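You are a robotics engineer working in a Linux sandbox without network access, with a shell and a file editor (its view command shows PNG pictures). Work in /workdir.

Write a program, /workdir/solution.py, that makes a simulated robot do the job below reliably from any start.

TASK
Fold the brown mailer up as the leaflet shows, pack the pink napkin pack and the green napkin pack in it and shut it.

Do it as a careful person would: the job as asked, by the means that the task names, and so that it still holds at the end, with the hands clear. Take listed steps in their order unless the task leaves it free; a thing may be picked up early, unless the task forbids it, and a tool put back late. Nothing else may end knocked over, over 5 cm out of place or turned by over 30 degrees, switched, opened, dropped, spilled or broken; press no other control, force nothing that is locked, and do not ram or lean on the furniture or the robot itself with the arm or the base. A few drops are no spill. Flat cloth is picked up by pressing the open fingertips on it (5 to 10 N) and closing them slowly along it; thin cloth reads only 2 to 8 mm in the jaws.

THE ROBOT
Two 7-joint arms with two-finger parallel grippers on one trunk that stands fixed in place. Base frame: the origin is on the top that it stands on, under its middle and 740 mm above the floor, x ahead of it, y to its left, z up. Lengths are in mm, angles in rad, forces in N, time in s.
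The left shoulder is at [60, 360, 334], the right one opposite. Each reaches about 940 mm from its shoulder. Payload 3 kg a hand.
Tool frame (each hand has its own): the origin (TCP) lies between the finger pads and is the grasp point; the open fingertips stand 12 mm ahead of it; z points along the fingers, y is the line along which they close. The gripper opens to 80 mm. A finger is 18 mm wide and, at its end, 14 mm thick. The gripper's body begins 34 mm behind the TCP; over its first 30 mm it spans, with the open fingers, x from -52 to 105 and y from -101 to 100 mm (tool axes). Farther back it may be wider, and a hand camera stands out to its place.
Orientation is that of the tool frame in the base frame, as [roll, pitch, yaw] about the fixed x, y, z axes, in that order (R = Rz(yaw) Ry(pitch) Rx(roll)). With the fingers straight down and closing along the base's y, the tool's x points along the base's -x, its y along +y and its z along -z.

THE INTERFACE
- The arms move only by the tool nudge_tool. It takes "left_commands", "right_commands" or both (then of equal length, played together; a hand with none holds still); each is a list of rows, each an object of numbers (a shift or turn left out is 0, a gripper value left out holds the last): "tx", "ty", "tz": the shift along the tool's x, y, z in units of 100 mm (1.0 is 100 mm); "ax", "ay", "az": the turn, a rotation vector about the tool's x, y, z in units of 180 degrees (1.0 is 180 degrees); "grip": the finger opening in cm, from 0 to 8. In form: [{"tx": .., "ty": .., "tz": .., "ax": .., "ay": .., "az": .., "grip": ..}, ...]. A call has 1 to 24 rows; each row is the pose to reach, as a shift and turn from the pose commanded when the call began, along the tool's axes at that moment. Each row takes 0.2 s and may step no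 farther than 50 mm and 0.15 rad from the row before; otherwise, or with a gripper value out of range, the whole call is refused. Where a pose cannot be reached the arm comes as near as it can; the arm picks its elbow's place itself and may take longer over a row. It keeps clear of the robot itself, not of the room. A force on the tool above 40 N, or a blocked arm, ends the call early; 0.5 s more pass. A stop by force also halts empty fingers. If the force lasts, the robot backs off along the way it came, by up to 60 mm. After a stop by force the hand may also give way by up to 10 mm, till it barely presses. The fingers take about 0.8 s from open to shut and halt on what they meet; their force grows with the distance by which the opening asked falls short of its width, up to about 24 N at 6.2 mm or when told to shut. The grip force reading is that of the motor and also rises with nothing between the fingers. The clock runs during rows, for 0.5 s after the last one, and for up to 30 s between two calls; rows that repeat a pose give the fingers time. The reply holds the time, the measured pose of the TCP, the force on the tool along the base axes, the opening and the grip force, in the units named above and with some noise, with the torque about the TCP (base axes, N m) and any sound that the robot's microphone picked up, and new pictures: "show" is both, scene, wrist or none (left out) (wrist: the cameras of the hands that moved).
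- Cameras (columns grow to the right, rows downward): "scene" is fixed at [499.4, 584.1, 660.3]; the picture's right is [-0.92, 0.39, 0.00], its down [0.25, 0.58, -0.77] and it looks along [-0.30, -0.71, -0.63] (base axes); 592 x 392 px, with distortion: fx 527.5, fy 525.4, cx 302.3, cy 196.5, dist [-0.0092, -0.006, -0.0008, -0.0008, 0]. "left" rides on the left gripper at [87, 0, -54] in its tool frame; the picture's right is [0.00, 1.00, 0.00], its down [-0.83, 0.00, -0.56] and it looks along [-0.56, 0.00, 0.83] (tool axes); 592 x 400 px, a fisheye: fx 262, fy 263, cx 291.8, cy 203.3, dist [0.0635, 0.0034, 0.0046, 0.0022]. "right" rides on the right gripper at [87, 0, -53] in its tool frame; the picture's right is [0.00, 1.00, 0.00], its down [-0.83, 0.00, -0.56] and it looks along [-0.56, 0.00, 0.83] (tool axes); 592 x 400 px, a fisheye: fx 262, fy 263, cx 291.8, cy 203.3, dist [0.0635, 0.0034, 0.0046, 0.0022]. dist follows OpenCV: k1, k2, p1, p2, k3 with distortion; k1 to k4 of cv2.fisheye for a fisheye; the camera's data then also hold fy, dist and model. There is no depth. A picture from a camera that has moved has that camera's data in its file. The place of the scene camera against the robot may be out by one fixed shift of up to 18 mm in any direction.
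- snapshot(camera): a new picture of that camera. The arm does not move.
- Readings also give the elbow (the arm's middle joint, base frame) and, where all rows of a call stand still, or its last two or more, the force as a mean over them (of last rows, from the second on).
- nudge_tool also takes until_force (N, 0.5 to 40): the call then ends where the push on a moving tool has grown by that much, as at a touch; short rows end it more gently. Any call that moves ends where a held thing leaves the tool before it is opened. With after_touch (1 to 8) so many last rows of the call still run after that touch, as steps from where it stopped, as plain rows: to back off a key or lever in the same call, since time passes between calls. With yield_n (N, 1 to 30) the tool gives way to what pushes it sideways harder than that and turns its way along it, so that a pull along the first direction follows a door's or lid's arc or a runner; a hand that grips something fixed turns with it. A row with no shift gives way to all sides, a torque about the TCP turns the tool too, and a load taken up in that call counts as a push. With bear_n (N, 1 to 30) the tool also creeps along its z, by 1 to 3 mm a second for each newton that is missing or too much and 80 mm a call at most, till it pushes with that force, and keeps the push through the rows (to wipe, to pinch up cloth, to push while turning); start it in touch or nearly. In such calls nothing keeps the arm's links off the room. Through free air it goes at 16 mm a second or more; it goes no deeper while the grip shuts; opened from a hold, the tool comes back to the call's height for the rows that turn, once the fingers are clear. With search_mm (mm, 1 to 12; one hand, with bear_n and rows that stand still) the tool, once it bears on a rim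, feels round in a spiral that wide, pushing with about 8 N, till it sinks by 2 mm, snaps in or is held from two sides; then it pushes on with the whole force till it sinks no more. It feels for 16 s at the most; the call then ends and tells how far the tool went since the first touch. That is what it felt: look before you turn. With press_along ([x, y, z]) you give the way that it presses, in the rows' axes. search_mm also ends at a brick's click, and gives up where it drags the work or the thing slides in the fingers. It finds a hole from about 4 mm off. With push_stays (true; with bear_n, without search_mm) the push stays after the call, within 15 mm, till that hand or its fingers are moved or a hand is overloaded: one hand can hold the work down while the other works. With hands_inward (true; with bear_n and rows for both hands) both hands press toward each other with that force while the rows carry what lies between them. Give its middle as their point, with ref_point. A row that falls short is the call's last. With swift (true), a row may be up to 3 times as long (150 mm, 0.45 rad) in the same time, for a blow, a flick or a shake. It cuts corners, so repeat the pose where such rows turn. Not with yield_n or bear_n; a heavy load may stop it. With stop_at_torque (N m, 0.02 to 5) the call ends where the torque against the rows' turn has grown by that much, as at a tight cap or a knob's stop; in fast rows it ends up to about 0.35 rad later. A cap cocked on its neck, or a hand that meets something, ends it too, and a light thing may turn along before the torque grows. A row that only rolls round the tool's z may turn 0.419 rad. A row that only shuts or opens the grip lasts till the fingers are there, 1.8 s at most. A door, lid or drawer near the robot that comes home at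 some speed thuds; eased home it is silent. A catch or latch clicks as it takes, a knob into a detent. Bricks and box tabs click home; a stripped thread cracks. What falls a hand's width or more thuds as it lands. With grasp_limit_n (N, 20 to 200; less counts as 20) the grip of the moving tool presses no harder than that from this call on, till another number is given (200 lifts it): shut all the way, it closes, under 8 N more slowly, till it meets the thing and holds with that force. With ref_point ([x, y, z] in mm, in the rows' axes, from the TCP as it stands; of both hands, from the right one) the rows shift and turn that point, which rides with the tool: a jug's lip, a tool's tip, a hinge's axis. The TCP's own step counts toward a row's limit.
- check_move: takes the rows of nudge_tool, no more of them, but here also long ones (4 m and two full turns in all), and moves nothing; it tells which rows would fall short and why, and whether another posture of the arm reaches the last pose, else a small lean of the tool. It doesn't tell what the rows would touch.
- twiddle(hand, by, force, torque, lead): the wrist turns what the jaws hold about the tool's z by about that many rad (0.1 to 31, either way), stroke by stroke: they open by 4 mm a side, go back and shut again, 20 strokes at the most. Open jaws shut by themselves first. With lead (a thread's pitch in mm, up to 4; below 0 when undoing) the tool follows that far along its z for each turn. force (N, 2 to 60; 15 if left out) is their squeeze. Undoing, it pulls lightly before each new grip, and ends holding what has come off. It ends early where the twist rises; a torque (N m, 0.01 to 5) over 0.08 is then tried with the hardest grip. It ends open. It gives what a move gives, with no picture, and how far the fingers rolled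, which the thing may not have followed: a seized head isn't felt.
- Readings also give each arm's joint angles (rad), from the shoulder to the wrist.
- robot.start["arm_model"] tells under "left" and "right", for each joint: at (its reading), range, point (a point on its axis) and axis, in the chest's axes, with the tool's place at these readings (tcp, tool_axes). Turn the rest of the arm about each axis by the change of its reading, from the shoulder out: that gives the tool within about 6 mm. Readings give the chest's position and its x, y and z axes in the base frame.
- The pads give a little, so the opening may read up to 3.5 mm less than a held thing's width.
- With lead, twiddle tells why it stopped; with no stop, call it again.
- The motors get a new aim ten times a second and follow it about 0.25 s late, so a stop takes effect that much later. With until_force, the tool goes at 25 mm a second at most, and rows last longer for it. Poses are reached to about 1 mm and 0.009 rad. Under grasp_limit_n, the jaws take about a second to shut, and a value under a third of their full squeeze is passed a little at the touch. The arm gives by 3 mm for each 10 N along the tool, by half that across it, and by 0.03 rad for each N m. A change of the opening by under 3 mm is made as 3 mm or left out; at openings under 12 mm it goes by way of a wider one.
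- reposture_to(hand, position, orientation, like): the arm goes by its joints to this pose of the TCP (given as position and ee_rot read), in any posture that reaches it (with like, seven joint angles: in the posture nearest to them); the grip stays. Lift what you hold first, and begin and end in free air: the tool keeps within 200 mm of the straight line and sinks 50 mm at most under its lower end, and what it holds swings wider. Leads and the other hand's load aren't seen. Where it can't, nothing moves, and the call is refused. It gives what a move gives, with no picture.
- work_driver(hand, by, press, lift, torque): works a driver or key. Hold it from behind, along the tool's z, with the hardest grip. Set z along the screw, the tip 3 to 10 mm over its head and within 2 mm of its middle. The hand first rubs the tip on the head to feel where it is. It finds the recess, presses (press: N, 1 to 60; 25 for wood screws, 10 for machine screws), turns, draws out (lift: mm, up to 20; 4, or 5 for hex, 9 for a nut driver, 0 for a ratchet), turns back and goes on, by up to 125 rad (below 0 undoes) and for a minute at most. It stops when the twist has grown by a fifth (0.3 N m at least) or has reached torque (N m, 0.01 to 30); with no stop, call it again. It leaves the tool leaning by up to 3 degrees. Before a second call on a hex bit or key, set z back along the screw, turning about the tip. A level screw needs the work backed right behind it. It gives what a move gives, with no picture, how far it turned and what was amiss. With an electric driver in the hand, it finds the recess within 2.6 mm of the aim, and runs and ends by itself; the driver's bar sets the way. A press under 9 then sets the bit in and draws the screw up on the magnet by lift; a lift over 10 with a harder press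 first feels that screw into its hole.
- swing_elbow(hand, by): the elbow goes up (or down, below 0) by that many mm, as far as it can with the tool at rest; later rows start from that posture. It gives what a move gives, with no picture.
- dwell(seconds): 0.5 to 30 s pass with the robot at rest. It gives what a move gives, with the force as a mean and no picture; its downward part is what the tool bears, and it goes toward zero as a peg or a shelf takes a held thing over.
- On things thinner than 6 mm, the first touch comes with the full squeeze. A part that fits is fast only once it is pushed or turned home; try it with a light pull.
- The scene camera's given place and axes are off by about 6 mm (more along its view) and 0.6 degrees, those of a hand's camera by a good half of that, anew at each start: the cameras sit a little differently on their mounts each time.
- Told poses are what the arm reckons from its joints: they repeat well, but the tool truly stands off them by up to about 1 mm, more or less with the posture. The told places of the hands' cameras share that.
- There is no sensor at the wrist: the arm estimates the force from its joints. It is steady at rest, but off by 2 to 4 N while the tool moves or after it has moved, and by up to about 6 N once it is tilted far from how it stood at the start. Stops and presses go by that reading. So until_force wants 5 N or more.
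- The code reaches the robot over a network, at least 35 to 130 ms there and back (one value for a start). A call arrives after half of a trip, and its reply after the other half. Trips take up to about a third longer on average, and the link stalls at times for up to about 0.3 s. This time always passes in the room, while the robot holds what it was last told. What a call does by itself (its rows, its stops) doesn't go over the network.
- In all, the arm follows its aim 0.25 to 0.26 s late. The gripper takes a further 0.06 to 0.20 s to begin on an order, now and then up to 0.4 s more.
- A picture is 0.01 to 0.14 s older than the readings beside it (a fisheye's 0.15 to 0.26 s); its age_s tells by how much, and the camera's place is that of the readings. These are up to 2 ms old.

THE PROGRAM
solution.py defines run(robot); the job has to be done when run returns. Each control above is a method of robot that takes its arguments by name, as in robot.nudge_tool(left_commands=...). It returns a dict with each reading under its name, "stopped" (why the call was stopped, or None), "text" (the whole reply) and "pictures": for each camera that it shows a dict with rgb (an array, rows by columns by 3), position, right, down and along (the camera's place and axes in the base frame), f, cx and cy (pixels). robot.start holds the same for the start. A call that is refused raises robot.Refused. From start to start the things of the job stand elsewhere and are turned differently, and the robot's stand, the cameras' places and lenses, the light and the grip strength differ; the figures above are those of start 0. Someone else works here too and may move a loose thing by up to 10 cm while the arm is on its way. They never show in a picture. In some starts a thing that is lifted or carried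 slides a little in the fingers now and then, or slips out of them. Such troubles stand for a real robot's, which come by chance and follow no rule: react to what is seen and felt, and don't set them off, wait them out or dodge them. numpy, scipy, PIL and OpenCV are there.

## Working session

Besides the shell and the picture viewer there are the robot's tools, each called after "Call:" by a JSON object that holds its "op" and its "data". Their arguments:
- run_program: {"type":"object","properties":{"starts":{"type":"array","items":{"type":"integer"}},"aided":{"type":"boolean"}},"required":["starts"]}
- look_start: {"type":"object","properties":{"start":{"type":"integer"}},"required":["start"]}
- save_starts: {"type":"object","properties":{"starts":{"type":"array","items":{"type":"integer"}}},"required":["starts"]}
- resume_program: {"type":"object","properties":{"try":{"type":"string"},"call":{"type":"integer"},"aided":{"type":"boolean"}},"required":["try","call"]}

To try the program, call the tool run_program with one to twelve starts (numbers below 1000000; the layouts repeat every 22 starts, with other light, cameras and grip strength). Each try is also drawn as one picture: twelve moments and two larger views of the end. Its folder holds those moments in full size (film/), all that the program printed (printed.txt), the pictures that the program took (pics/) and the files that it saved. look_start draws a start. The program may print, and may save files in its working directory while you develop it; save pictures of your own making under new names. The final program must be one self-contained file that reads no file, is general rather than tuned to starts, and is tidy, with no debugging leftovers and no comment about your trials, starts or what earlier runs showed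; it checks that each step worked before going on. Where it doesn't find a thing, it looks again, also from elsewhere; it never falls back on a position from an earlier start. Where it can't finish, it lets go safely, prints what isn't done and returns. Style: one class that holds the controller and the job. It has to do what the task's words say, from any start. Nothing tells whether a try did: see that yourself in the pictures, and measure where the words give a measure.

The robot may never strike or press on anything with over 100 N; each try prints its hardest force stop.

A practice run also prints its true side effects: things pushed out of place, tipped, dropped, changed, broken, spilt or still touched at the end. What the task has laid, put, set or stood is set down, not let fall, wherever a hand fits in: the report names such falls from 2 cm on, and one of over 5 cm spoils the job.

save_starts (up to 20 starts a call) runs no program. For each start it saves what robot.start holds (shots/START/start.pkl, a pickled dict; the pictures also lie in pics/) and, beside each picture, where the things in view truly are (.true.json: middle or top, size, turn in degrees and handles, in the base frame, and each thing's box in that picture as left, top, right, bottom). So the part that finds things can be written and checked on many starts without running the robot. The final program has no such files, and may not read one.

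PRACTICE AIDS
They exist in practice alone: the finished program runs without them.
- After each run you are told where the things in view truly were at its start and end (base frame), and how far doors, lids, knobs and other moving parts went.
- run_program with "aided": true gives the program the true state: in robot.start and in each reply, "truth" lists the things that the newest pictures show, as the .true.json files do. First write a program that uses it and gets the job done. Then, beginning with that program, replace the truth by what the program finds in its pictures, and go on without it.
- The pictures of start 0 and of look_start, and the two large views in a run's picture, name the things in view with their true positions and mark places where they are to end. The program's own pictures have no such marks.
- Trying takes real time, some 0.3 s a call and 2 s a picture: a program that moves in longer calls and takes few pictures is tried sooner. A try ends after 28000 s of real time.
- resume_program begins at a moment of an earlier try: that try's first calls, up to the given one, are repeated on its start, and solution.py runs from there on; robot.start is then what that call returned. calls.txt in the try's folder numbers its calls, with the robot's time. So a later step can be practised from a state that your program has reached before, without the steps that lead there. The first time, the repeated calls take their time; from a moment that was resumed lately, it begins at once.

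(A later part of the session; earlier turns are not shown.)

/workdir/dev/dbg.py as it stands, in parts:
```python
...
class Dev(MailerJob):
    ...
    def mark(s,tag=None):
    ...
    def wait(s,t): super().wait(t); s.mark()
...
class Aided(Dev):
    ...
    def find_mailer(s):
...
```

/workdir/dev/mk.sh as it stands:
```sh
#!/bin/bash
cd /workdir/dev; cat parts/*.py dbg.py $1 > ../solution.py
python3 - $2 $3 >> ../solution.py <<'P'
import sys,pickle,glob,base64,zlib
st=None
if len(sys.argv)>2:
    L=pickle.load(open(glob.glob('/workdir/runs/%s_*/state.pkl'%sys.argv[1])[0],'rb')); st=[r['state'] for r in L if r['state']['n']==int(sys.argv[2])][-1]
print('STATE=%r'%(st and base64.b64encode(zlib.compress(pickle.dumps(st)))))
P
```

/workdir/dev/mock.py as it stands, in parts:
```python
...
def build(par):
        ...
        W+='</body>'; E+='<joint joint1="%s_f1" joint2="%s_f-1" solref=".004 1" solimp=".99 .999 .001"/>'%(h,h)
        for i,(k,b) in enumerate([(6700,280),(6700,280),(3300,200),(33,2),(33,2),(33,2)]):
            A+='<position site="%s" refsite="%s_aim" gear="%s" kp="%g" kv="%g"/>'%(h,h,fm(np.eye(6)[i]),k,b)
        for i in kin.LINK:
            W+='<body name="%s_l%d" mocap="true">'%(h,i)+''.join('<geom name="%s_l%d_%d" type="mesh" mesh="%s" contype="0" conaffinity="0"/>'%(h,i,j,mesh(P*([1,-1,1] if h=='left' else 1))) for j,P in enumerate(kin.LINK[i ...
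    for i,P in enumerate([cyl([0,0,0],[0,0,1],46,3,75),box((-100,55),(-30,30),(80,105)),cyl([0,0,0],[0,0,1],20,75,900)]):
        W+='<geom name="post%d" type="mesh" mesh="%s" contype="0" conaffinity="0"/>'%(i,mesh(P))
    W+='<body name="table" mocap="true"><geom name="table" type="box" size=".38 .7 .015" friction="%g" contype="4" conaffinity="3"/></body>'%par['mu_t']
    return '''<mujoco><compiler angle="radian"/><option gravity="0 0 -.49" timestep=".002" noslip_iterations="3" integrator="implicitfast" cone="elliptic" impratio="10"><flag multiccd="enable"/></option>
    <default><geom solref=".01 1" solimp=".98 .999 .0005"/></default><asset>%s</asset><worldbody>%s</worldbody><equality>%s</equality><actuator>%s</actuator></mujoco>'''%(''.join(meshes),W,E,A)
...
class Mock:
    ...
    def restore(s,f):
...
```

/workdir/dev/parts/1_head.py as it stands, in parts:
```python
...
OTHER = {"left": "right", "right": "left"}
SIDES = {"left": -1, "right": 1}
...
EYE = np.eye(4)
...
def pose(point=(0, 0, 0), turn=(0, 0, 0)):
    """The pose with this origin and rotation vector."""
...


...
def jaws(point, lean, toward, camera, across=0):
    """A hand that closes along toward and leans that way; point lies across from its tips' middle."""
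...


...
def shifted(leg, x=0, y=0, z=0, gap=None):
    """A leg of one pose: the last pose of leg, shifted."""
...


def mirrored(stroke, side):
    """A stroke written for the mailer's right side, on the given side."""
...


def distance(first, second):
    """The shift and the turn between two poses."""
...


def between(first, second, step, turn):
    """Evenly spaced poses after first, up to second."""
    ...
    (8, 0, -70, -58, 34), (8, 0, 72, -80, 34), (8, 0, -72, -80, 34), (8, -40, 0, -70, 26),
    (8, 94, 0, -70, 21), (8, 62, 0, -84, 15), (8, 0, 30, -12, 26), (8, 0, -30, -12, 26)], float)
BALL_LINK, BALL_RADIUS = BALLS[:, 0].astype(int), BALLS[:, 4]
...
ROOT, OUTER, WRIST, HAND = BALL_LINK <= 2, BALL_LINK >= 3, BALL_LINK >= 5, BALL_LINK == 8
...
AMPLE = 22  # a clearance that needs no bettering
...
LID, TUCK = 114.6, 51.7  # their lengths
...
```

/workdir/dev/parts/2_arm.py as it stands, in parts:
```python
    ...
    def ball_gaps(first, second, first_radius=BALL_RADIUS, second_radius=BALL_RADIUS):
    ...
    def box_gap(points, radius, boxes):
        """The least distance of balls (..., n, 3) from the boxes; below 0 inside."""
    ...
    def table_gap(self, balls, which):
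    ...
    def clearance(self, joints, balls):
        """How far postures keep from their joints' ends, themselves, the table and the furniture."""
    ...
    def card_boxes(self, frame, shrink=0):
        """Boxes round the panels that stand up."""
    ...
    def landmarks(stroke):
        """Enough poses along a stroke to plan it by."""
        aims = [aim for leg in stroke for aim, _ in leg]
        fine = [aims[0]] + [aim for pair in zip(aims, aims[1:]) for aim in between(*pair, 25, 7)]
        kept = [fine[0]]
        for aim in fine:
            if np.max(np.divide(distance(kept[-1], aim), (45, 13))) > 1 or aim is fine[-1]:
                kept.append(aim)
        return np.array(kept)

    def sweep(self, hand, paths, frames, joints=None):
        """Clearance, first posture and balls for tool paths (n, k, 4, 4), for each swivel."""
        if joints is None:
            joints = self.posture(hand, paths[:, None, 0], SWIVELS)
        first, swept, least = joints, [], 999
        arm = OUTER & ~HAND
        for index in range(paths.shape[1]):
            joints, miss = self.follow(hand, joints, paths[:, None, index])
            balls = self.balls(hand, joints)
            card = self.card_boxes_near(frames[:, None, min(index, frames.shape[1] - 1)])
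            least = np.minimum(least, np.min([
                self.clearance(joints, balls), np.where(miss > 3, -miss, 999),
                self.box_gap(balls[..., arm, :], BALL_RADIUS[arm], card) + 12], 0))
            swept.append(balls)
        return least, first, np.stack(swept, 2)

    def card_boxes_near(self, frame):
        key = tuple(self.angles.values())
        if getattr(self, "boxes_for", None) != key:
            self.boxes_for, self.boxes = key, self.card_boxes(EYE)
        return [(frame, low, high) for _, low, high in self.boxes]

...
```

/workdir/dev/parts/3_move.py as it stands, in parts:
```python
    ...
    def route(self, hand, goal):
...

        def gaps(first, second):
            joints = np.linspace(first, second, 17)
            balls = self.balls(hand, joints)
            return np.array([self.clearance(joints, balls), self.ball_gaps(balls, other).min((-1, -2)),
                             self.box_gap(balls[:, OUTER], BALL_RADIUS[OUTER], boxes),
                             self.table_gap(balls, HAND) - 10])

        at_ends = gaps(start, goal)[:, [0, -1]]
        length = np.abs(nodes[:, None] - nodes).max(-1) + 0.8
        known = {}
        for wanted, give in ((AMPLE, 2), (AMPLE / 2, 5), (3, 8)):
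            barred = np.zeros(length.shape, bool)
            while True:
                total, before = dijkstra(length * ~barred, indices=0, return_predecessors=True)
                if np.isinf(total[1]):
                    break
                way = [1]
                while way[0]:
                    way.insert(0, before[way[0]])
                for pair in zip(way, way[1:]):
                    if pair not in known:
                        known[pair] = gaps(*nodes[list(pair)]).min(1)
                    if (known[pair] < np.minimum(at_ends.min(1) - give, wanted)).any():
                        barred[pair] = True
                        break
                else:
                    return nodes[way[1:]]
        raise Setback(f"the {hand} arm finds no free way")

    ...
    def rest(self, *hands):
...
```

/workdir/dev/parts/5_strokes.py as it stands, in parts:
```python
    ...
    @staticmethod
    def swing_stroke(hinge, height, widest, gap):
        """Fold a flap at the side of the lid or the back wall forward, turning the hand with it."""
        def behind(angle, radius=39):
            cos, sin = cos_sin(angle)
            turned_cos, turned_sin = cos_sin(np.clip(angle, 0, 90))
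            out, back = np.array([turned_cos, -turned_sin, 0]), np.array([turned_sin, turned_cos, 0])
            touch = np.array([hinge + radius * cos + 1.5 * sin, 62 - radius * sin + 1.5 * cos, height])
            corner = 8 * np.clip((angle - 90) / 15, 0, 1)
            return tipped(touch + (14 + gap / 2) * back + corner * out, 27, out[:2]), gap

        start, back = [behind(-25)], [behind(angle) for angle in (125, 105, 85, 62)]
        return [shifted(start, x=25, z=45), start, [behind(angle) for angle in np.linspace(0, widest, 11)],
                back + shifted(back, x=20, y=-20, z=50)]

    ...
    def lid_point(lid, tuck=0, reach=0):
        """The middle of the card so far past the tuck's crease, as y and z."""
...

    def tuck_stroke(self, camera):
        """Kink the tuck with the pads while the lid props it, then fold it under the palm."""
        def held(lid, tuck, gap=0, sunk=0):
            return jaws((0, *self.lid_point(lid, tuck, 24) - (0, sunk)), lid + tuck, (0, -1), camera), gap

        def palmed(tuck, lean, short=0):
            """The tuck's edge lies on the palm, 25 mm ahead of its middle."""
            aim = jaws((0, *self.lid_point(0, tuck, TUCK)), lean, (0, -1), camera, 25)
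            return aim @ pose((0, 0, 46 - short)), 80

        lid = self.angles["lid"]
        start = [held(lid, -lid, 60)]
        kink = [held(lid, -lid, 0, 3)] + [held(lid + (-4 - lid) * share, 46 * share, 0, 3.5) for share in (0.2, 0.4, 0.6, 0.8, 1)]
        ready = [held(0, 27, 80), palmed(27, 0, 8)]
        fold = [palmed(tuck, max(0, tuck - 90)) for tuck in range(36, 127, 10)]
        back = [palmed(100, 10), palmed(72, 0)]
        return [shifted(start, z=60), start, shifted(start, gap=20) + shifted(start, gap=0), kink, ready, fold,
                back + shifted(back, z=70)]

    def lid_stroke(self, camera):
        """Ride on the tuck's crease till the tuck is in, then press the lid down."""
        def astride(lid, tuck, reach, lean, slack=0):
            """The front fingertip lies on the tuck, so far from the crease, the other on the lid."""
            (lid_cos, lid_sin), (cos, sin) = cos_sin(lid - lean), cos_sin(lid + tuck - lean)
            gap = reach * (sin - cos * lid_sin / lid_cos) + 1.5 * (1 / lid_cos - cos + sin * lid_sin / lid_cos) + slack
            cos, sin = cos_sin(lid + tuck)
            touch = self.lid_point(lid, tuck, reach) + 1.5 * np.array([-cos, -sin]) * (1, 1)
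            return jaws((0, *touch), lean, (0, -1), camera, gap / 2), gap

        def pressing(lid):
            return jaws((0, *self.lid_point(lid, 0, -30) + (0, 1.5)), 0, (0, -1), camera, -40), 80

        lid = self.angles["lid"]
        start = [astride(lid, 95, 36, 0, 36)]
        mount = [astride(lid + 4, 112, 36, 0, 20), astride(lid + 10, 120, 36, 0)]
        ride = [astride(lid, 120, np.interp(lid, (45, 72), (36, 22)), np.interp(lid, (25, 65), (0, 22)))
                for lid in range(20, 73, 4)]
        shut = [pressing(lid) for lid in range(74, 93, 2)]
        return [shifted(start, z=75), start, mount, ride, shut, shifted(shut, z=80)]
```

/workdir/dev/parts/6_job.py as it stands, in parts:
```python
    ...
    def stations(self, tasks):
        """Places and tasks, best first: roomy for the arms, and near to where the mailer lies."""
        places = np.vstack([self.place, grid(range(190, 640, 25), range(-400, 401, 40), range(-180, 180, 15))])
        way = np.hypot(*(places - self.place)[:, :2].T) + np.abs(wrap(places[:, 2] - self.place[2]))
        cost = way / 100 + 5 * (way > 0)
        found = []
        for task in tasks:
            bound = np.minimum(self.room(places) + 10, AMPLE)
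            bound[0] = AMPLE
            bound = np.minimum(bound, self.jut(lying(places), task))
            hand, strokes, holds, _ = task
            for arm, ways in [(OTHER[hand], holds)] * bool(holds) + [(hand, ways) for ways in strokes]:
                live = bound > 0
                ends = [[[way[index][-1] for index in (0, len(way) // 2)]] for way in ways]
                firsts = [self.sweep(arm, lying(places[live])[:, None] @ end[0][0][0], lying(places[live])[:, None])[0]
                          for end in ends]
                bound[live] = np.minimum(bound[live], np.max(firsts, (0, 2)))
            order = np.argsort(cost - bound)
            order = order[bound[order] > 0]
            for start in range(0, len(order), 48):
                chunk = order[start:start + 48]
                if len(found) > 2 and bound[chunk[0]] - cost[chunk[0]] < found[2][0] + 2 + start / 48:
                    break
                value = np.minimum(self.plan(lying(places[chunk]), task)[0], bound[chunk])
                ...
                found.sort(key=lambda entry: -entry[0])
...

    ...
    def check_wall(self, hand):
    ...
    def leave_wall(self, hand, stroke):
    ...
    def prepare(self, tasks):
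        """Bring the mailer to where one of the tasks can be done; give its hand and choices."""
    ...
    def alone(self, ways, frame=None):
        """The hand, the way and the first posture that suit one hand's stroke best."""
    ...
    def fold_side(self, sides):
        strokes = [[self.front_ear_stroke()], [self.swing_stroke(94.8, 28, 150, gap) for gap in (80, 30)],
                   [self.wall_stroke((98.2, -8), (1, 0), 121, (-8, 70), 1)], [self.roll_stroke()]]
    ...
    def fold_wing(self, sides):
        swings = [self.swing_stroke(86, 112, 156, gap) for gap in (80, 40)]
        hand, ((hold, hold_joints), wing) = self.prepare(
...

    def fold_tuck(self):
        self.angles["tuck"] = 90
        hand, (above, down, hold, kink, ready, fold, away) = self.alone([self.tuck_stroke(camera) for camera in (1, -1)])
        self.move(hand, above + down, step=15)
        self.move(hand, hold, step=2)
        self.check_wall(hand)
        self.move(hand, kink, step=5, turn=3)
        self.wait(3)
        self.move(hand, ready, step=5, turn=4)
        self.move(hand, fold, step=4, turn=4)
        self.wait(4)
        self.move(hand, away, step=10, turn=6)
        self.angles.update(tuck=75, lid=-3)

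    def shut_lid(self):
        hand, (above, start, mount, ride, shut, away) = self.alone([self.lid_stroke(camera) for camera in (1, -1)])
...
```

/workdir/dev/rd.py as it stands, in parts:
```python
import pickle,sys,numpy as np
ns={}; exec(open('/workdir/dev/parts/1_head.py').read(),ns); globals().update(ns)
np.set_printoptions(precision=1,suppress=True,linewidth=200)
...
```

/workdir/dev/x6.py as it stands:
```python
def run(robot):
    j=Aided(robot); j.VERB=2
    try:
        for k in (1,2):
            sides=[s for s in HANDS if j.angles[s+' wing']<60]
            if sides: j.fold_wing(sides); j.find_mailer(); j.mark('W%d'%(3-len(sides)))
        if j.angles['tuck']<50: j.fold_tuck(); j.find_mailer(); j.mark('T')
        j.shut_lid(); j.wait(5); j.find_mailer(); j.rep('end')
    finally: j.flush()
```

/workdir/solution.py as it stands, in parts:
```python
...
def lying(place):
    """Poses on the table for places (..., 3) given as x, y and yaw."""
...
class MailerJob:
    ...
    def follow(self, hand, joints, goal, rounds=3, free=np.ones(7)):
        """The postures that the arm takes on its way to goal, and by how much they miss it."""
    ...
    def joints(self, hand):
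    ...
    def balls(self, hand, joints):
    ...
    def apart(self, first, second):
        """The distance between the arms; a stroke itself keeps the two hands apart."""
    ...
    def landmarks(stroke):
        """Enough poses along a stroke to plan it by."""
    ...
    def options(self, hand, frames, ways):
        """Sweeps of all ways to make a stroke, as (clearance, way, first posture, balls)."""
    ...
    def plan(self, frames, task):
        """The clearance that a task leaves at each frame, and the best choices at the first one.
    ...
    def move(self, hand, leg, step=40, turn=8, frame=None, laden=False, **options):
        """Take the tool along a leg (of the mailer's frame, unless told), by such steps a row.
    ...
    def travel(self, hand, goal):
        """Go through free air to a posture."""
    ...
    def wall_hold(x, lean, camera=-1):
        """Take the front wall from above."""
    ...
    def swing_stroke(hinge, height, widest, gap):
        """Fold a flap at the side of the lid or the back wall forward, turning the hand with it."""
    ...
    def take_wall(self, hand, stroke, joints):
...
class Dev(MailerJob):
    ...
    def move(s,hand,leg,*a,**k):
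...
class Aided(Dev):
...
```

```bash
cd /workdir/dev; grep -n "def ik" -A16 kin.py; grep -n "^LINK" -A10 kin.py | cut -c1-260; cat > t4.py <<'P'
import sys,time,pickle,numpy as np,mock
ns={}; exec(open('/workdir/solution.py').read(),ns); globals().update(ns)
r=mock.Mock(18,dict(lock=1)); r.restore('ck/L.pkl'); j=Aided(r); j.VERB=0
sw=[j.swing_stroke(86,112,156,g) for g in (80,40)]
task=('right',[sw],[j.wall_hold(*h) for h in ((-5,22),(-45,0,1))],None)
g,c=j.plan(lying(j.place)[None],task); np.set_printoptions(precision=2); print(g,c[0][1],c[1][1], c[0][0][2][-1][0][:3,3], c[1][0][0][0][1])
F=lying(j.place); q=c[1][1]; qh=c[0][1]
for a in j.landmarks(c[0][0]): qh,_=j.follow('left',qh,F@a)
for a in j.landmarks(c[1][0]): q,_=j.follow('right',q,F@a); print(q,j.apart(j.balls('right',q),j.balls('left',qh)))
print(qh)
j.take_wall('left',*c[0]); print(j.joints('left')); j.travel('right',c[1][1]); print(j.joints('right'))
for leg in c[1][0][:3]:
    for a in leg: j.move('right',[a]); print(j.joints('right'),j.apart(j.balls('right',j.joints('right')),j.balls('left',j.joints('left'))))
P
python3 t4.py
```

```text
30:def ik(h,q,p,R,n=30):
31-    q=np.array(q,float)
32-    for it in range(n):
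33-        F=fk(h,q); e=np.r_[(p-F[8][:3,3])/1000,logR(R@F[8][:3,:3].T)]
34-        if np.abs(e).max()<1e-5: break
35-        J=jac(h,F); free=np.ones(7)
36-        for k in range(3):
37-            Jf=J*free; dq=Jf.T@np.linalg.solve(Jf@Jf.T+1e-5*np.eye(6),e)
38-            bad=((q+dq>HI)&(q>=HI-1e-6))|((q+dq<LO)&(q<=LO+1e-6))
39-            if not bad.any(): break
40-            free[bad]=0
41-        q=np.clip(q+dq*min(1,.3/np.abs(dq).max()),LO,HI)
42-    return q,np.linalg.norm(e[:3])*1000,np.linalg.norm(e[3:])
43-def cyl(c,ax,r,a,b,n=12,ch=0):
44-    ax=np.array(ax,float); ax/=np.linalg.norm(ax); u=np.cross(ax,[.3,.5,.8]); u/=np.linalg.norm(u); v=np.cross(ax,u)
45-    t=np.arange(n)*2*np.pi/n; ring=np.cos(t)[:,None]*u+np.sin(t)[:,None]*v
46-    L=[(a,r),(b,r)] if not ch else [(a,r-ch),(a+ch,r),(b-ch,r),(b,r-ch)]
50:LINK={0:[np.vstack([box((-154,-60),(-90,90),(0,15)),cyl([0,0,0],Z,75,0,15),cyl([0,0,0],Z,57,100,140),box((-130,-100),(-55,55),(0,75))])],
51- 1:[np.vstack([cyl([0,0,0],Z,55,-192,-150),cyl([0,0,0],Y,55,-129,0,ch=15)])],
52- 2:[np.vstack([cyl([0,0,0],Y,55,-194,-150),cyl([0,0,0],Z,55,0,129,ch=15)])],
53- 3:[np.vstack([cyl([0,0,0],Z,55,-121,-90),cyl([82.5,0,0],Y,55,0,111,ch=15)])],
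54- 4:[np.vstack([cyl([-82.5,0,0],Y,55,95,124),cyl([0,0,0],Z,55,0,111,ch=15)])],
55- 5:[np.vstack([cyl([0,0,0],Z,55,-265,-210),box((-25,25),(50,95),(-130,-120))]),np.vstack([box((-25,25),(50,95),(-130,-120)),box((-30,30),(80,128),(-55,-45))]),np.vstack([cyl([0,0,0],Y,50,44,130,ch=15),box((-30,30),(80,128),(-55,-45))])],
56- 6:[np.vstack([cyl([0,0,0],Z,48,-44,56,ch=8),cyl([88,0,0],Y,44,-51,82,ch=8)])],
57- 7:[np.vstack([cyl([0,0,0],Z,44,52,107),cyl([0,0,84],[1,1,0],20,0,95,ch=5)])]}
58-# hand in the tool frame
59-def handpts():
60-    P=[]
[22.71] [ 1.47  0.14 -0.35  2.59  0.11  0.43 -2.91] [ 0.18  0.5   0.35  1.86  0.35  0.98 -2.07] [-45. -59.  39.] 80
[ 0.18  0.5   0.35  1.86  0.35  0.98 -2.07] 167.1219261783395
[ 0.22  0.57  0.36  1.89  0.35  0.87 -2.07] 133.1615286682261
[ 0.17  0.46  0.36  2.08  0.5   0.7  -1.98] 115.99267544993944
[ 0.16  0.39  0.37  2.21  0.65  0.54 -1.88] 99.4304392423571
[ 0.15  0.34  0.4   2.32  0.83  0.37 -1.78] 78.69492844858769
[ 0.16  0.3   0.45  2.41  1.03  0.2  -1.69] 55.429380464813704
[ 0.15  0.29  0.54  2.45  1.3   0.01 -1.65] 22.70895446343434
[ 0.15  0.3   0.46  2.4   1.02  0.2  -1.69] 55.84455157174159
[ 0.13  0.11  0.4   2.47  0.93  0.34 -1.6 ] 85.78716530228968
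[ 1.31  0.37 -0.22  2.57  0.37  0.22 -3.19]
[ 1.31  0.36 -0.22  2.58  0.34  0.23 -3.17]
[ 0.18  0.5   0.35  1.86  0.35  0.97 -2.07]
[ 0.18  0.5   0.35  1.86  0.35  0.97 -2.07] 165.55617258333496
[ 0.22  0.56  0.36  1.9   0.35  0.87 -2.07] 132.36613863314162
[ 0.2   0.53  0.36  1.95  0.37  0.85 -2.1 ] 126.05078768864195
[ 0.17  0.46  0.36  2.08  0.5   0.7  -1.99] 114.80383362201323
[ 0.16  0.39  0.37  2.21  0.65  0.54 -1.88] 98.25581509437728
[ 0.16  0.34  0.4   2.32  0.83  0.37 -1.78] 77.45607395783074
[ 0.16  0.29  0.45  2.4   1.04  0.2  -1.69] 54.279145680583156
[ 0.16  0.28  0.53  2.44  1.3   0.01 -1.65] 22.17664269956782
      !! {'left_l6_0|right_l6_0': -1.0}
[ 0.23  0.3   0.54  2.37  1.84 -0.12 -1.95] -3.5982930405933615
      !! {'left_l6_0|right_l6_0': -12.0}
[ 0.32  0.29  0.46  2.37  1.94 -0.11 -2.02] -10.997470676396944
      !! {'left_l6_0|right_l6_0': -21.0}
[ 0.36  0.3   0.44  2.35  1.97 -0.12 -2.03] -18.806908479466642
      !! {'left_l6_0|right_l6_0': -30.0}
[ 0.38  0.31  0.44  2.33  1.98 -0.14 -2.02] -24.962348340241988
      !! {'left_l6_0|right_l6_0': -34.0}
[ 0.37  0.34  0.47  2.3   1.96 -0.16 -2.01] -29.160201281479615
```

```bash
cd /workdir/dev; python3 - <<'P'
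p='parts/2_arm.py'; s=open(p).read()
a=s.index("        aims = [aim for leg in stroke"); b=s.index("    def sweep")
s=s[:a]+'''        kept = [stroke[0][0][0]]
        for leg in stroke:
            aims = [kept[-1]] + [aim for aim, _ in leg]
            for aim in [aim for pair in zip(aims, aims[1:]) for aim in between(*pair, 25, 7)]:
                if np.max(np.divide(distance(kept[-1], aim), (45, 13))) > 1:
                    kept.append(aim)
            if np.max(np.divide(distance(kept[-1], aims[-1]), (10, 3))) > 1:
                kept.append(aims[-1])
        return np.array(kept)

'''+s[b:]
open(p,'w').write(s)
p='parts/5_strokes.py'; s=open(p).read()
s=s.replace("def swing_stroke(hinge, height, widest, gap):","def swing_stroke(hinge, height, widest, lean, gap):").replace("corner * out, 27, out[:2]), gap","corner * out, np.interp(angle, (45, 90), (27, lean)), out[:2]), gap")
open(p,'w').write(s)
p='parts/6_job.py'; s=open(p).read()
s=s.replace("swing_stroke(86, 112, 156, gap)","swing_stroke(86, 112, 156, 10, gap)").replace("swing_stroke(94.8, 28, 150, gap)","swing_stroke(94.8, 28, 150, 27, gap)")
open(p,'w').write(s)
p='mock.py'; s=open(p).read()
s=s.replace('noslip_iterations="3"','noslip_iterations="10" noslip_tolerance="1e-9"').replace('impratio="10"','impratio="100"')
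open(p,'w').write(s)
P
./mk.sh x6.py; time timeout -s INT 300 python3 -u mock.py 18 L 2>&1 | cut -c1-200 | tail -70
```

```text
      !! {'left_l7_0|lid': 11.0, 'left_l7_0|tuck flap': 11.0}
7 grip M-0-1-0  |l F0,-4,9 w1.0 e3 {front wall|left_f: 8.4}
      !! {'left_l7_0|tuck flap': 11.0, 'left_l7_0|lid': 11.0}
8 fold_wing M-1-2-0  |l F2,-9,20 w2.3 e6 {front wall|left_f: 15.3}
      !! {'left_l7_0|lid': 10.0, 'left_l7_0|tuck flap': 10.0}
      !! {'left_l7_0|lid': 10.0, 'left_l7_0|tuck flap': 10.0}
10 fold_flap M-1-1+0  |r F0,0,0 w80.0 {front wall|left_f: 15.4}
      !! {'left_l7_0|lid': 0.0, 'left_l7_0|tuck flap': 1.0}
12 fold M-4+1+2 ld=-4 rw=145 |r F1,-4,2 w79.8 {front wall|left_f: 28.4, right lid wing|right_f_: 8.1, left_palm|lid: 4.6, right lid wing|right_f: 4.9}
      !! {'left_l7_0|lid': 9.0, 'left_l7_0|tuck flap': 9.0}
14 away M-4+1+2 ld=5 rw=83 |r F0,0,0 w80.0 {front wall|left_f: 19.2, right lid wing|right_f_: 2.7}
      !! {'left_l7_0|lid': 10.0, 'left_l7_0|tuck flap': 11.0}
      !! {'left_l7_0|lid': 10.0, 'left_l7_0|tuck flap': 10.0}
16 leave_wall M-4+1+2  |l F0,0,0 w72.0 {front wall|left_f: 19.1}
17 leave_wall M-4+1+2  |l F0,0,0 w72.0 {}
== W1: call 17 t43 cpu38
haul right [360.7   5.1 -43. ] [362.9   2.5 -74. ] [ 365.    0. -105.]
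22 take_wall M+0+0+0  |r F0,0,0 w72.0 {}
      !! {'right_l7_0|lid': 3.0, 'right_l7_0|tuck flap': 3.0}
23 hold M-3-0-0  |r F-0,-2,6 w1.8 e2 {lid|right_palm: 0.3, front wall|right_f: 10.6}
      !! {'right_l7_0|lid': 11.0}
24 grip M-3-1-0  |r F0,-3,8 w1.0 e3 {front wall|right_f: 7.9}
      !! {'right_l7_0|lid': 10.0, 'right_l7_0|tuck flap': 10.0}
25 haul M+5+2-61  |r F-4,-3,14 w1.3 e4 {front wall|right_f: 20.0}
      !! {'right_l7_0|lid': 10.0, 'right_l7_0|tuck flap': 10.0}
26 leave_wall M-3-0+0  |r F0,0,0 w72.0 {}
27 leave_wall M-3-0+0  |r F0,0,0 w72.0 {}
prepared left [ 365.4    3.1 -104.5] swivels [-0.7, 0.0] gap 11
30 take_wall M+0+0+0  |r F0,0,0 w72.0 {}
      !! {'right_l7_0|lid': 2.0, 'right_l7_0|tuck flap': 2.0, 'right_l7_0|right lid wing': 8.0}
31 hold M+1-0+0  |r F-0,-3,7 w1.9 e2 {lid|right_palm: 0.2, front wall|right_f: 11.8}
      !! {'right_l7_0|lid': 11.0, 'right_l7_0|tuck flap': 11.0, 'right_l7_0|right lid wing': 10.0}
32 grip M+1-1+0  |r F-1,-5,10 w1.0 e3 {front wall|right_f: 8.1}
      !! {'right_l7_0|lid': 10.0, 'right_l7_0|tuck flap': 11.0, 'right_l7_0|right lid wing': 8.0}
33 fold_wing M+1-1+0  |r F-2,-4,21 w2.0 e6 {front wall|right_f: 10.0}
      !! {'right_l7_0|lid': 10.0, 'right_l7_0|tuck flap': 10.0, 'right_l7_0|right lid wing': 8.0}
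      !! {'right_l7_0|lid': 10.0, 'right_l7_0|tuck flap': 11.0, 'right_l7_0|right lid wing': 9.0}
35 fold_flap M+1-1+0  |l F0,0,0 w80.0 {front wall|right_f: 15.9}
      !! {'right_l7_0|lid': 0.0, 'right_l7_0|tuck flap': 1.0, 'right_l7_0|right lid wing': 7.0, 'right_l6_0|tuck flap': 11.0}
      !! {'right_l7_0|right lid wing': 11.0}
37 fold M+4-0-2 ld=-3 lw=145 |l F-2,-3,2 w79.7 {front wall|right_f: 29.2, left lid wing|left_f_: 9.0, lid|right_palm: 2.7, left lid wing|left_f: 2.8}
      !! {'right_l7_0|right lid wing': 9.0, 'right_l7_0|tuck flap': 9.0, 'right_l7_0|lid': 11.0}
39 away M+1-1+0 ld=5 lw=83 |l F0,0,0 w80.0 {front wall|right_f: 26.4, left lid wing|left_f_: 3.0}
      !! {'right_l7_0|lid': 10.0, 'right_l7_0|tuck flap': 10.0, 'right_l7_0|right lid wing': 9.0}
      !! {'right_l7_0|lid': 10.0, 'right_l7_0|tuck flap': 10.0, 'right_l7_0|right lid wing': 10.0}
41 leave_wall M+1-1+0  |r F0,0,0 w72.0 {front wall|right_f: 15.6}
42 leave_wall M+1-1+0  |r F0,0,0 w72.0 {}
== W2: call 42 t108 cpu64
45 fold_tuck M-1+1-1  |r F0,0,0 w60.0 {}
46 hold M-0-2+0 t=-2 |r F0,0,0 w1.0 {right_f|tuck flap: 11.9, right_f_|tuck flap: 14.0}
47 grip M-0-1-0  |r F0,0,0 w1.0 {right_f|tuck flap: 11.9, right_f_|tuck flap: 14.1}
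48 kink M-0+63-0 tilt6 ld=20 t=15 |r F0,-1,3 w1.8 {right_f|tuck flap: 15.0, right_f_|tuck flap: 13.7}
50 ready M-0+92-0 tilt6 ld=15 t=1 |r F0,1,1 w80.0 {right_f|tuck flap: 0.8}
51 fold M-0+92+0 tilt4 ld=32 |r F0,1,3 w80.0 {right_f|tuck flap: 3.8, lid|right_f: 14.9}
Traceback (most recent call last):
  File "/workdir/dev/mock.py", line 273, in <module>
    try: ns['run'](r)
         ~~~~~~~~~^^^
  File "/workdir/solution.py", line 1031, in run
    if j.angles['tuck']<50: j.fold_tuck(); j.find_mailer(); j.mark('T')
                            ~~~~~~~~~~~^^
  File "/workdir/solution.py", line 935, in fold_tuck
    self.move(hand, fold, step=4, turn=4)
    ~~~~~~~~~^^^^^^^^^^^^^^^^^^^^^^^^^^^^
  File "/workdir/solution.py", line 996, in move
    try: r=super().move(hand,leg,*a,**k)
           ~~~~~~~~~~~~^^^^^^^^^^^^^^^^^
  File "/workdir/solution.py", line 464, in move
    raise Setback(f"the {hand} hand was {stop}")
Setback: the right hand was stopped (right hand): force 40 N
real	0m55.549s
user	1m4.962s
sys	0m1.339s
```

```bash
cd /workdir/dev; python3 - <<'P'
p='parts/5_strokes.py'; s=open(p).read()
a=s.index("    def tuck_stroke"); b=s.index("    def lid_stroke")
s=s[:a]+'''    def tuck_stroke(self, camera):
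        """Kink the tuck with the pads, then fold it under the palm."""
        def held(lid, tuck, gap=0):
            return jaws((44, *self.lid_point(lid, tuck, 24)), lid + tuck, (0, -1), camera), gap

        def palmed(lid, tuck, short=0):
            """The tuck's edge lies on the palm, 30 mm ahead of its middle."""
            aim = jaws((44, *self.lid_point(lid, tuck, TUCK)), max(0, lid + tuck - 90), (0, -1), camera, 30)
            return aim @ pose((0, 0, 46 - short)), 80

        lid = self.angles["lid"]
        start = [held(lid, -lid, 60)]
        kink = [held(-16 * share, 46 * share) for share in (0.25, 0.5, 0.75, 1)]
        ready = [held(-3, 27, 80), palmed(-3, 27, 8)]
        fold = [palmed(np.interp(tuck, (60, 110), (-3, -9)), tuck) for tuck in range(38, 119, 10)]
        back = [palmed(-5, 95), palmed(0, 68)]
        return [shifted(start, z=60), start, shifted(start, gap=20) + shifted(start, gap=0), kink, ready, fold,
                back + shifted(back, z=70)]

'''+s[b:]
open(p,'w').write(s)
p='parts/6_job.py'; s=open(p).read()
a=s.index("    def fold_tuck"); b=s.index("        self.move(hand, above + down, step=15)\n        self.move(hand, hold, step=2)")
s=s[:a]+'''    def fold_tuck(self):
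        ways = [self.tuck_stroke(camera) for camera in (1, -1)]
        hand, ((wall, wall_joints), (stroke, joints)) = self.prepare(
            [(side, [[mirrored(way, sign) for way in ways]],
              [mirrored(self.wall_hold(*hold), sign) for hold in ((-5, 22), (-45, 0), (-45, 0, 1))], None)
             for side, sign in SIDES.items()])
        above, down, hold, kink, ready, fold, away = stroke
        holder = OTHER[hand]
        self.rest(hand)
        self.take_wall(holder, wall, wall_joints)
        self.move(holder, wall[3], step=2)
        self.travel(hand, joints)
'''+s[b:]
s=s.replace("        self.angles.update(tuck=75, lid=-3)\n","        self.angles.update(tuck=70, lid=0)\n        self.rest(hand)\n        self.leave_wall(holder, wall)\n")
open(p,'w').write(s)
p='parts/2_arm.py'; s=open(p).read()
s=s.replace("self.boxes_for, self.boxes = key, self.card_boxes(EYE)","self.boxes_for, self.boxes = key, self.card_boxes(EYE)")
open(p,'w').write(s)
P
./mk.sh x6.py; time timeout -s INT 300 python3 -u mock.py 18 W2 2>&1 | grep -v '!!.*l7_0|[lt]' | cut -c1-200 | tail -70
```

```text
Traceback (most recent call last):
  File "/workdir/dev/mock.py", line 273, in <module>
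    try: ns['run'](r)
         ~~~~~~~~~^^^
  File "/workdir/solution.py", line 1042, in run
    if j.angles['tuck']<50: j.fold_tuck(); j.find_mailer(); j.mark('T')
                            ~~~~~~~~~~~^^
  File "/workdir/solution.py", line 928, in fold_tuck
    hand, ((wall, wall_joints), (stroke, joints)) = self.prepare(
                                                    ~~~~~~~~~~~~^
  File "/workdir/solution.py", line 1020, in prepare
    h,c=super().prepare(tasks); print('prepared',h,s.place,'swivels',[round(float(x[1][2]),1) for x in c if x[0]],'gap %.0f'%max(s.plan(lying(s.place)[None],t)[0][0] for t in tasks)); return h,c
        ~~~~~~~~~~~~~~~^^^^^^^
  File "/workdir/solution.py", line 783, in prepare
    for place, task in self.stations(tasks)[:8]:
                       ~~~~~~~~~~~~~^^^^^^^
  File "/workdir/solution.py", line 720, in stations
    value = np.minimum(self.plan(lying(places[chunk]), task)[0], bound[chunk])
                       ~~~~~~~~~^^^^^^^^^^^^^^^^^^^^^^^^^^^^
  File "/workdir/solution.py", line 395, in plan
    work = [self.options(hand, frames, ways) for ways in strokes]
            ~~~~~~~~~~~~^^^^^^^^^^^^^^^^^^^^
  File "/workdir/solution.py", line 382, in options
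    least, first, swept = self.sweep(hand, frames[:, None] @ self.landmarks(way), frames[:, None])
                          ~~~~~~~~~~^^^^^^^^^^^^^^^^^^^^^^^^^^^^^^^^^^^^^^^^^^^^^^^^^^^^^^^^^^^^^^
  File "/workdir/solution.py", line 367, in sweep
    self.clearance(joints, balls), np.where(miss > 3, -miss, 999),
    ~~~~~~~~~~~~~~^^^^^^^^^^^^^^^
  File "/workdir/solution.py", line 291, in clearance
    self.box_gap(balls[..., OUTER, :], BALL_RADIUS[OUTER], POST + self.furniture)], 0)
    ~~~~~~~~~~~~^^^^^^^^^^^^^^^^^^^^^^^^^^^^^^^^^^^^^^^^^^^^^^^^^^^^^^^^^^^^^^^^^
  File "/workdir/solution.py", line 276, in box_gap
    out = np.maximum(np.subtract(low, local), local - high)
KeyboardInterrupt
real	5m0.229s
user	4m53.791s
sys	0m2.944s
```

```bash
cd /workdir/dev; python3 - <<'P'
p='parts/6_job.py'; s=open(p).read()
s=s.replace("""        ways = [self.tuck_stroke(camera) for camera in (1, -1)]
""","""        ways = [self.tuck_stroke(camera) for camera in (1, -1)]
        self.angles["tuck"] = 90
""")
s=s.replace("for start in range(0, len(order), 48):","for start in range(0, min(len(order), 1000), 48):")
open(p,'w').write(s)
P
./mk.sh x6.py; cat > t4.py <<'P'
import sys,time,pickle,numpy as np,mock
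ns={}; exec(open('/workdir/solution.py').read(),ns); globals().update(ns)
r=mock.Mock(18); r.restore('ck/W2.pkl'); j=Aided(r); j.angles['tuck']=90
for place in ((380,0,-90),(280,0,-90),(380,0,-60),(380,0,-120),(380,0,-30),(280,0,-30)):
  F=lying(place)[None]; print(place)
  H={}
  for k in ((-5,22),(-45,0),(-45,0,1),(-20,12,1),(-5,22,1)):
    o=j.options('left',F,[j.wall_hold(*k)]); H[k]=o; print('  hold',k,[round(x[0][0]) for x in o])
  for n,w in [('tuck%d'%c,j.tuck_stroke(c)) for c in (1,-1)]:
    o=j.options('right',F,[w]); print('  ',n,[round(x[0][0]) for x in o],{k:round(max(min(j.apart(a[3],b[3][:,-1:]).min(),a[0][0]+50,b[0][0]+50) for a in o for b in h)) for k,h in H.items()})
P
python3 t4.py
```

```text
(380, 0, -90)
  hold (-5, 22) [-6, -6, -6, -7, -7, -8, -8]
  hold (-45, 0) [-4, -5, -5, -6, -6, -7, -7]
  hold (-45, 0, 1) [-78, -181, -43, -278, -44, -318, -46]
  hold (-20, 12, 1) [13, 19, 4, 18, -58, 17, -174]
  hold (-5, 22, 1) [19, 19, 19, 18, 18, 17, 17]
   tuck1 [-445, -445, -445, -194, -446, -263, -262] {(-5, 22): -144, (-45, 0): -144, (-45, 0, 1): -144, (-20, 12, 1): -144, (-5, 22, 1): -144}
   tuck-1 [33, 32, 32, 32, 32, 31, 31] {(-5, 22): -28, (-45, 0): 8, (-45, 0, 1): 7, (-20, 12, 1): 16, (-5, 22, 1): -28}
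(280, 0, -90)
  hold (-5, 22) [-5, -6, -5, -294, -6, -239, -10]
  hold (-45, 0) [-4, -5, -5, -6, -6, -14, -12]
  hold (-45, 0, 1) [10, -89, 19, -137, -20, -195, -88]
  hold (-20, 12, 1) [-96, -539, -62, -420, -32, -424, -15]
  hold (-5, 22, 1) [19, 8, 19, -294, 18, -239, -10]
   tuck1 [-97, -77, -461, -69, -468, -5, -4] {(-5, 22): 4, (-45, 0): 1, (-45, 0, 1): 8, (-20, 12, 1): 17, (-5, 22, 1): 26}
   tuck-1 [33, 32, 32, 32, 32, -5, -4] {(-5, 22): 26, (-45, 0): 8, (-45, 0, 1): 8, (-20, 12, 1): 17, (-5, 22, 1): 26}
(380, 0, -60)
  hold (-5, 22) [-6, -6, -6, -12, -10, -8, -8]
  hold (-45, 0) [-4, -5, -5, -6, -6, -7, -7]
  hold (-45, 0, 1) [19, 19, 19, -30, 18, -91, 17]
  hold (-20, 12, 1) [19, -67, 19, -218, 18, -281, 17]
  hold (-5, 22, 1) [19, 19, -9, -12, -83, 17, -194]
   tuck1 [-169, -117, -205, -10, -229, 31, -246] {(-5, 22): -21, (-45, 0): -63, (-45, 0, 1): -63, (-20, 12, 1): -48, (-5, 22, 1): -21}
   tuck-1 [33, 32, -8, 32, -9, 31, -9] {(-5, 22): 26, (-45, 0): -24, (-45, 0, 1): -24, (-20, 12, 1): -3, (-5, 22, 1): 26}
(380, 0, -120)
  hold (-5, 22) [-6, -6, -6, -7, -7, -8, -8]
  hold (-45, 0) [-4, -5, -5, -6, -6, -7, -7]
  hold (-45, 0, 1) [19, 19, -14, 18, -108, 17, -147]
  hold (-20, 12, 1) [19, 19, 19, 18, 18, 17, 17]
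  hold (-5, 22, 1) [19, 19, 19, 18, 18, 17, 17]
   tuck1 [33, 32, 32, 32, 3, -30, -80] {(-5, 22): -18, (-45, 0): 1, (-45, 0, 1): 9, (-20, 12, 1): 17, (-5, 22, 1): -18}
   tuck-1 [33, 32, 32, 32, 32, -13, -14] {(-5, 22): -7, (-45, 0): 9, (-45, 0, 1): 9, (-20, 12, 1): 17, (-5, 22, 1): -7}
(380, 0, -30)
  hold (-5, 22) [-6, -6, -6, -7, -7, -40, -8]
  hold (-45, 0) [-4, -5, -5, -6, -6, -7, -7]
  hold (-45, 0, 1) [19, 19, 19, 18, 18, 8, 17]
  hold (-20, 12, 1) [19, 19, 19, 18, 18, -15, 17]
  hold (-5, 22, 1) [17, 19, 17, 18, 18, -95, 17]
   tuck1 [33, 32, 32, 32, 32, 31, 31] {(-5, 22): -18, (-45, 0): -61, (-45, 0, 1): -61, (-20, 12, 1): -45, (-5, 22, 1): -18}
   tuck-1 [33, 32, 32, 32, 32, 31, 31] {(-5, 22): -18, (-45, 0): -61, (-45, 0, 1): -61, (-20, 12, 1): -45, (-5, 22, 1): -18}
(280, 0, -30)
  hold (-5, 22) [-69, -108, -50, -7, -33, -30, -10]
  hold (-45, 0) [-4, -5, -5, -7, -6, -24, -7]
  hold (-45, 0, 1) [2, -3, 6, -7, 13, -24, 17]
  hold (-20, 12, 1) [19, 11, 19, -8, 18, -39, 17]
  hold (-5, 22, 1) [19, 19, 19, 18, 17, -30, 15]
   tuck1 [-14, -53, -20, -8, -17, 31, 31] {(-5, 22): -6, (-45, 0): -52, (-45, 0, 1): -52, (-20, 12, 1): -33, (-5, 22, 1): -6}
   tuck-1 [-14, -53, -20, -8, -17, 31, 31] {(-5, 22): -6, (-45, 0): -52, (-45, 0, 1): -52, (-20, 12, 1): -33, (-5, 22, 1): -6}
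```

```bash
cd /workdir/dev; python3 - <<'P'
p='parts/5_strokes.py'; s=open(p).read()
a=s.index("    def tuck_stroke"); b=s.index("    def lid_stroke")
s=s[:a]+'''    def kink_stroke(self, camera):
        """Take the tuck between the pads and bend it forward."""
        def held(lid, tuck, gap=0):
            return jaws((50, *self.lid_point(lid, tuck, 24)), lid + tuck, (0, -1), camera), gap

        lid = self.angles["lid"]
        start = [held(lid, -lid, 60)]
        kink = [held(-16 * share, 48 * share) for share in (0.25, 0.5, 0.75, 1)]
        back = [held(4, 26), held(1, 27, 50)]
        return [shifted(start, z=60), start, shifted(start, gap=20) + shifted(start, gap=0), kink,
                back + shifted(back, y=-20, z=60)]

    def tuck_stroke(self, camera):
        """Fold the kinked tuck under the palm."""
        def palmed(lid, tuck, short=0):
            """The tuck's edge lies on the palm, well ahead of its middle."""
            ahead = np.interp(tuck, (30, 70), (14, 30))
            aim = jaws((0, *self.lid_point(lid, tuck, TUCK)), max(0, lid + tuck - 90), (0, -1), camera, ahead)
            return aim @ pose((0, 0, 46 - short)), 80

        lid, tuck = self.angles["lid"], self.angles["tuck"]
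        start = [palmed(lid, tuck, 8)]
        fold = [palmed(np.interp(angle, (tuck, 80), (lid, 4)), angle) for angle in np.linspace(tuck, 110, 9)]
        back = [palmed(4, 86), palmed(4, 64)]
        return [shifted(start, z=60), start, fold, back + shifted(back, z=70)]

'''+s[b:]
open(p,'w').write(s)
p='parts/6_job.py'; s=open(p).read()
a=s.index("    def fold_tuck"); b=s.index("    def shut_lid")
s=s[:a]+'''    def kink_tuck(self):
        ways = [self.kink_stroke(camera) for camera in (1, -1)]
        hand, ((wall, wall_joints), (stroke, joints)) = self.prepare(
            [(side, [[mirrored(way, sign) for way in ways]],
              [mirrored(self.wall_hold(*hold), sign) for hold in ((-5, 22), (-20, 12, 1), (-5, 22, 1))], None)
             for side, sign in SIDES.items()])
        above, down, hold, kink, away = stroke
        holder = OTHER[hand]
        self.rest(hand)
        self.take_wall(holder, wall, wall_joints)
        self.move(holder, wall[3], step=2)
        self.travel(hand, joints)
        self.move(hand, above + down, step=15)
        self.move(hand, hold, step=2)
        self.check_wall(hand)
        self.move(hand, kink, step=5, turn=3)
        self.wait(4)
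        self.move(hand, away, step=5, turn=4)
        self.rest(hand)
        self.leave_wall(holder, wall)

    def fold_tuck(self):
        ways = [self.tuck_stroke(camera) for camera in (1, -1)]
        self.angles["tuck"] = 90
        hand, (above, start, fold, away) = self.alone(ways)
        self.move(hand, above + start, step=10)
        self.move(hand, fold[:4], step=3, turn=4)
        self.move(hand, fold[4:], step=4, turn=4)
        self.wait(4)
        self.move(hand, away, step=10, turn=6)

'''+s[b:]
open(p,'w').write(s)
p='x6.py'; s=open(p).read()
s=s.replace("        if j.angles['tuck']<50:","        if j.angles['tuck']<15: j.kink_tuck(); j.find_mailer(); j.mark('TK')\n        if j.angles['tuck']<50:")
open(p,'w').write(s)
P
./mk.sh x6.py; time timeout -s INT 300 python3 -u mock.py 18 W2 2>&1 | grep -v '!!.*l7_0|[lt]' | cut -c1-200 | tail -70
```

```text
prepared left [ 363.9    2.  -104.5] swivels [0.7, 0.0] gap 30
45 take_wall M+0+0+0  |r F0,0,0 w72.0 {}
46 hold M+1-0+0  |r F-0,-3,6 w2.4 e2 {lid|right_palm: 0.3, front wall|right_f: 9.9}
47 grip M+1-1+0  |r F-1,-4,9 w1.1 e3 {front wall|right_f: 9.1}
48 kink_tuck M+1-2+0  |r F-2,-8,20 w2.8 e6 {front wall|right_f: 10.9}
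50 kink_tuck M+1-1+0  |l F0,0,0 w60.0 {front wall|right_f: 16.4}
51 hold M+1+0+0 t=-5 |l F0,1,3 w1.0 {front wall|right_f: 15.7, left_f|tuck flap: 13.2}
52 grip M+2+0+0  |l F-0,1,0 w2.4 {front wall|right_f: 6.3}
53 kink M+1+1-0 bw=88 ld=-12 t=45 |l F1,-5,-2 w2.7 {front wall|right_f: 26.6, left_f_|tuck flap: 12.1, left_f|tuck flap: 27.6}
55 away M+1-0+0 bw=90 ld=1 t=25 |l F0,0,0 w50.0 {front wall|right_f: 29.0, left_f|tuck flap: 14.7, left_f_|tuck flap: 16.0}
57 leave_wall M+1-1-0  |r F0,0,0 w72.0 {front wall|right_f: 25.0}
58 leave_wall M+1-1-0  |r F0,0,0 w72.0 {}
== TK: call 58 t46 cpu14
62 fold_tuck M-24+168+15 tilt163  |l F0,0,0 w80.0 {right_f_|tuck flap: 1.2}
63 fold_tuck M-29+168+15 tilt165  |l F0,0,0 w80.0 {}
64 fold_tuck M-28+168+15 tilt165  |l F0,0,0 w80.0 {}
66 away M-28+168+15 tilt165  |l F0,0,0 w80.0 {}
== T: call 66 t74 cpu16
69 shut_lid M+0+0+0 tilt165  |r F0,0,0 w73.6 {}
70 mount M+0+0+0 tilt165  |r F0,0,0 w34.5 {}
71 part M+0+0+0 tilt165  |r F0,0,0 w38.8 {}
72 part M+0+0+0 tilt165  |r F0,0,0 w40.2 {}
73 part M+0+0+0 tilt165  |r F0,0,0 w36.1 {}
74 part M+0+0+0 tilt165  |r F0,0,0 w33.8 {}
75 shut_lid M+0+0+0 tilt165  |r F0,0,0 w80.0 {}
76 shut M+0+0+0 tilt165  |r F0,0,0 w80.0 {}
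78 away M+0+0+0 tilt165  |r F0,0,0 w80.0 {}
79 end M+0+0+0 tilt165  {}
real 17.16256022453308
real	0m18.043s
user	0m17.222s
sys	0m0.194s
```

```bash
cd /workdir/dev; python3 - <<'P'
p='parts/3_move.py'; s=open(p).read()
a=s.index("        def gaps(first, second):"); b=s.index("        length = np.abs(nodes")
s=s[:a]+'''        def gaps(joints):
            balls = self.balls(hand, joints)
            return np.stack([self.clearance(joints, balls), self.ball_gaps(balls, other).min((-1, -2)),
                             self.box_gap(balls[:, OUTER], BALL_RADIUS[OUTER], boxes),
                             self.table_gap(balls, HAND) - 10], -1), balls[:, HAND].mean(1)

        def gaps_between(first, second):
            """The gaps along a way, and the gaps to be expected so near to its tight ends."""
            found, points = gaps(np.linspace(first, second, int(np.abs(second - first).max() * 24) + 3))
            away = np.linalg.norm(points[:, None] - end_points, axis=-1)
            return found, (end_gaps + 0.12 * away[..., None]).min(1)

        end_gaps, end_points = gaps(nodes[:2])
'''+s[b:]
s=s.replace("known[pair] = gaps(*nodes[list(pair)]).min(1)","known[pair] = gaps_between(*nodes[list(pair)])")
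s=s.replace("if (known[pair] < np.minimum(at_ends.min(1) - give, wanted)).any():","if (known[pair][0] < np.minimum(known[pair][1] - give, wanted)).any():")
s=s.replace("((AMPLE, 2), (AMPLE / 2, 5), (3, 8))","((1.5 * AMPLE, 2), (AMPLE / 1.5, 6), (5, 12))")
open(p,'w').write(s)
p='parts/1_head.py'; s=open(p).read()
s=s.replace("(8, 0, 30, -12, 26), (8, 0, -30, -12, 26)]","(8, 0, 0, -10, 24),\n    (8, 0, 45, -8, 22), (8, 0, -45, -8, 22)]")
open(p,'w').write(s)
P
./mk.sh x6.py; time timeout -s INT 300 python3 -u mock.py 18 W2 2>&1 | grep -v '!!.*l7_0|[lt]' | cut -c1-200 | tail -22
```

```text
55 away M+1-0+0 bw=90 ld=1 t=25 |l F0,0,0 w50.0 {front wall|right_f: 29.0, left_f|tuck flap: 14.7, left_f_|tuck flap: 16.0}
58 leave_wall M+1-1+0  |r F0,0,0 w72.0 {front wall|right_f: 28.5}
59 leave_wall M+1-1+0  |r F0,0,0 w72.0 {}
== TK: call 59 t47 cpu14
63 fold_tuck M+0+0+0  |l F0,0,0 w80.0 {}
64 fold_tuck M-0+0+0 tilt6 ld=6 t=58 |l F0,-1,6 w80.0 e2 {left_palm|tuck flap: 4.3}
65 fold_tuck M-0+1+0 tilt7 t=107 |l F-0,-1,4 w80.0 {left_palm|tuck flap: 3.2}
67 away M+0-0+0 ld=2 t=62 |l F0,0,0 w80.0 {left_palm|tuck flap: 2.1}
== T: call 67 t75 cpu17
Traceback (most recent call last):
  File "/workdir/dev/mock.py", line 273, in <module>
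    try: ns['run'](r)
         ~~~~~~~~~^^^
  File "/workdir/solution.py", line 1063, in run
    j.shut_lid(); j.wait(5); j.find_mailer(); j.rep('end')
    ~~~~~~~~~~^^
  File "/workdir/solution.py", line 971, in shut_lid
    hand, (above, start, mount, ride, shut, away) = self.alone([self.lid_stroke(camera) for camera in (1, -1)])
                                                    ~~~~~~~~~~^^^^^^^^^^^^^^^^^^^^^^^^^^^^^^^^^^^^^^^^^^^^^^^^^
  File "/workdir/solution.py", line 817, in alone
    raise Setback("no arm reaches the place")
Setback: no arm reaches the place
real	0m18.762s
user	0m17.288s
sys	0m0.178s
```

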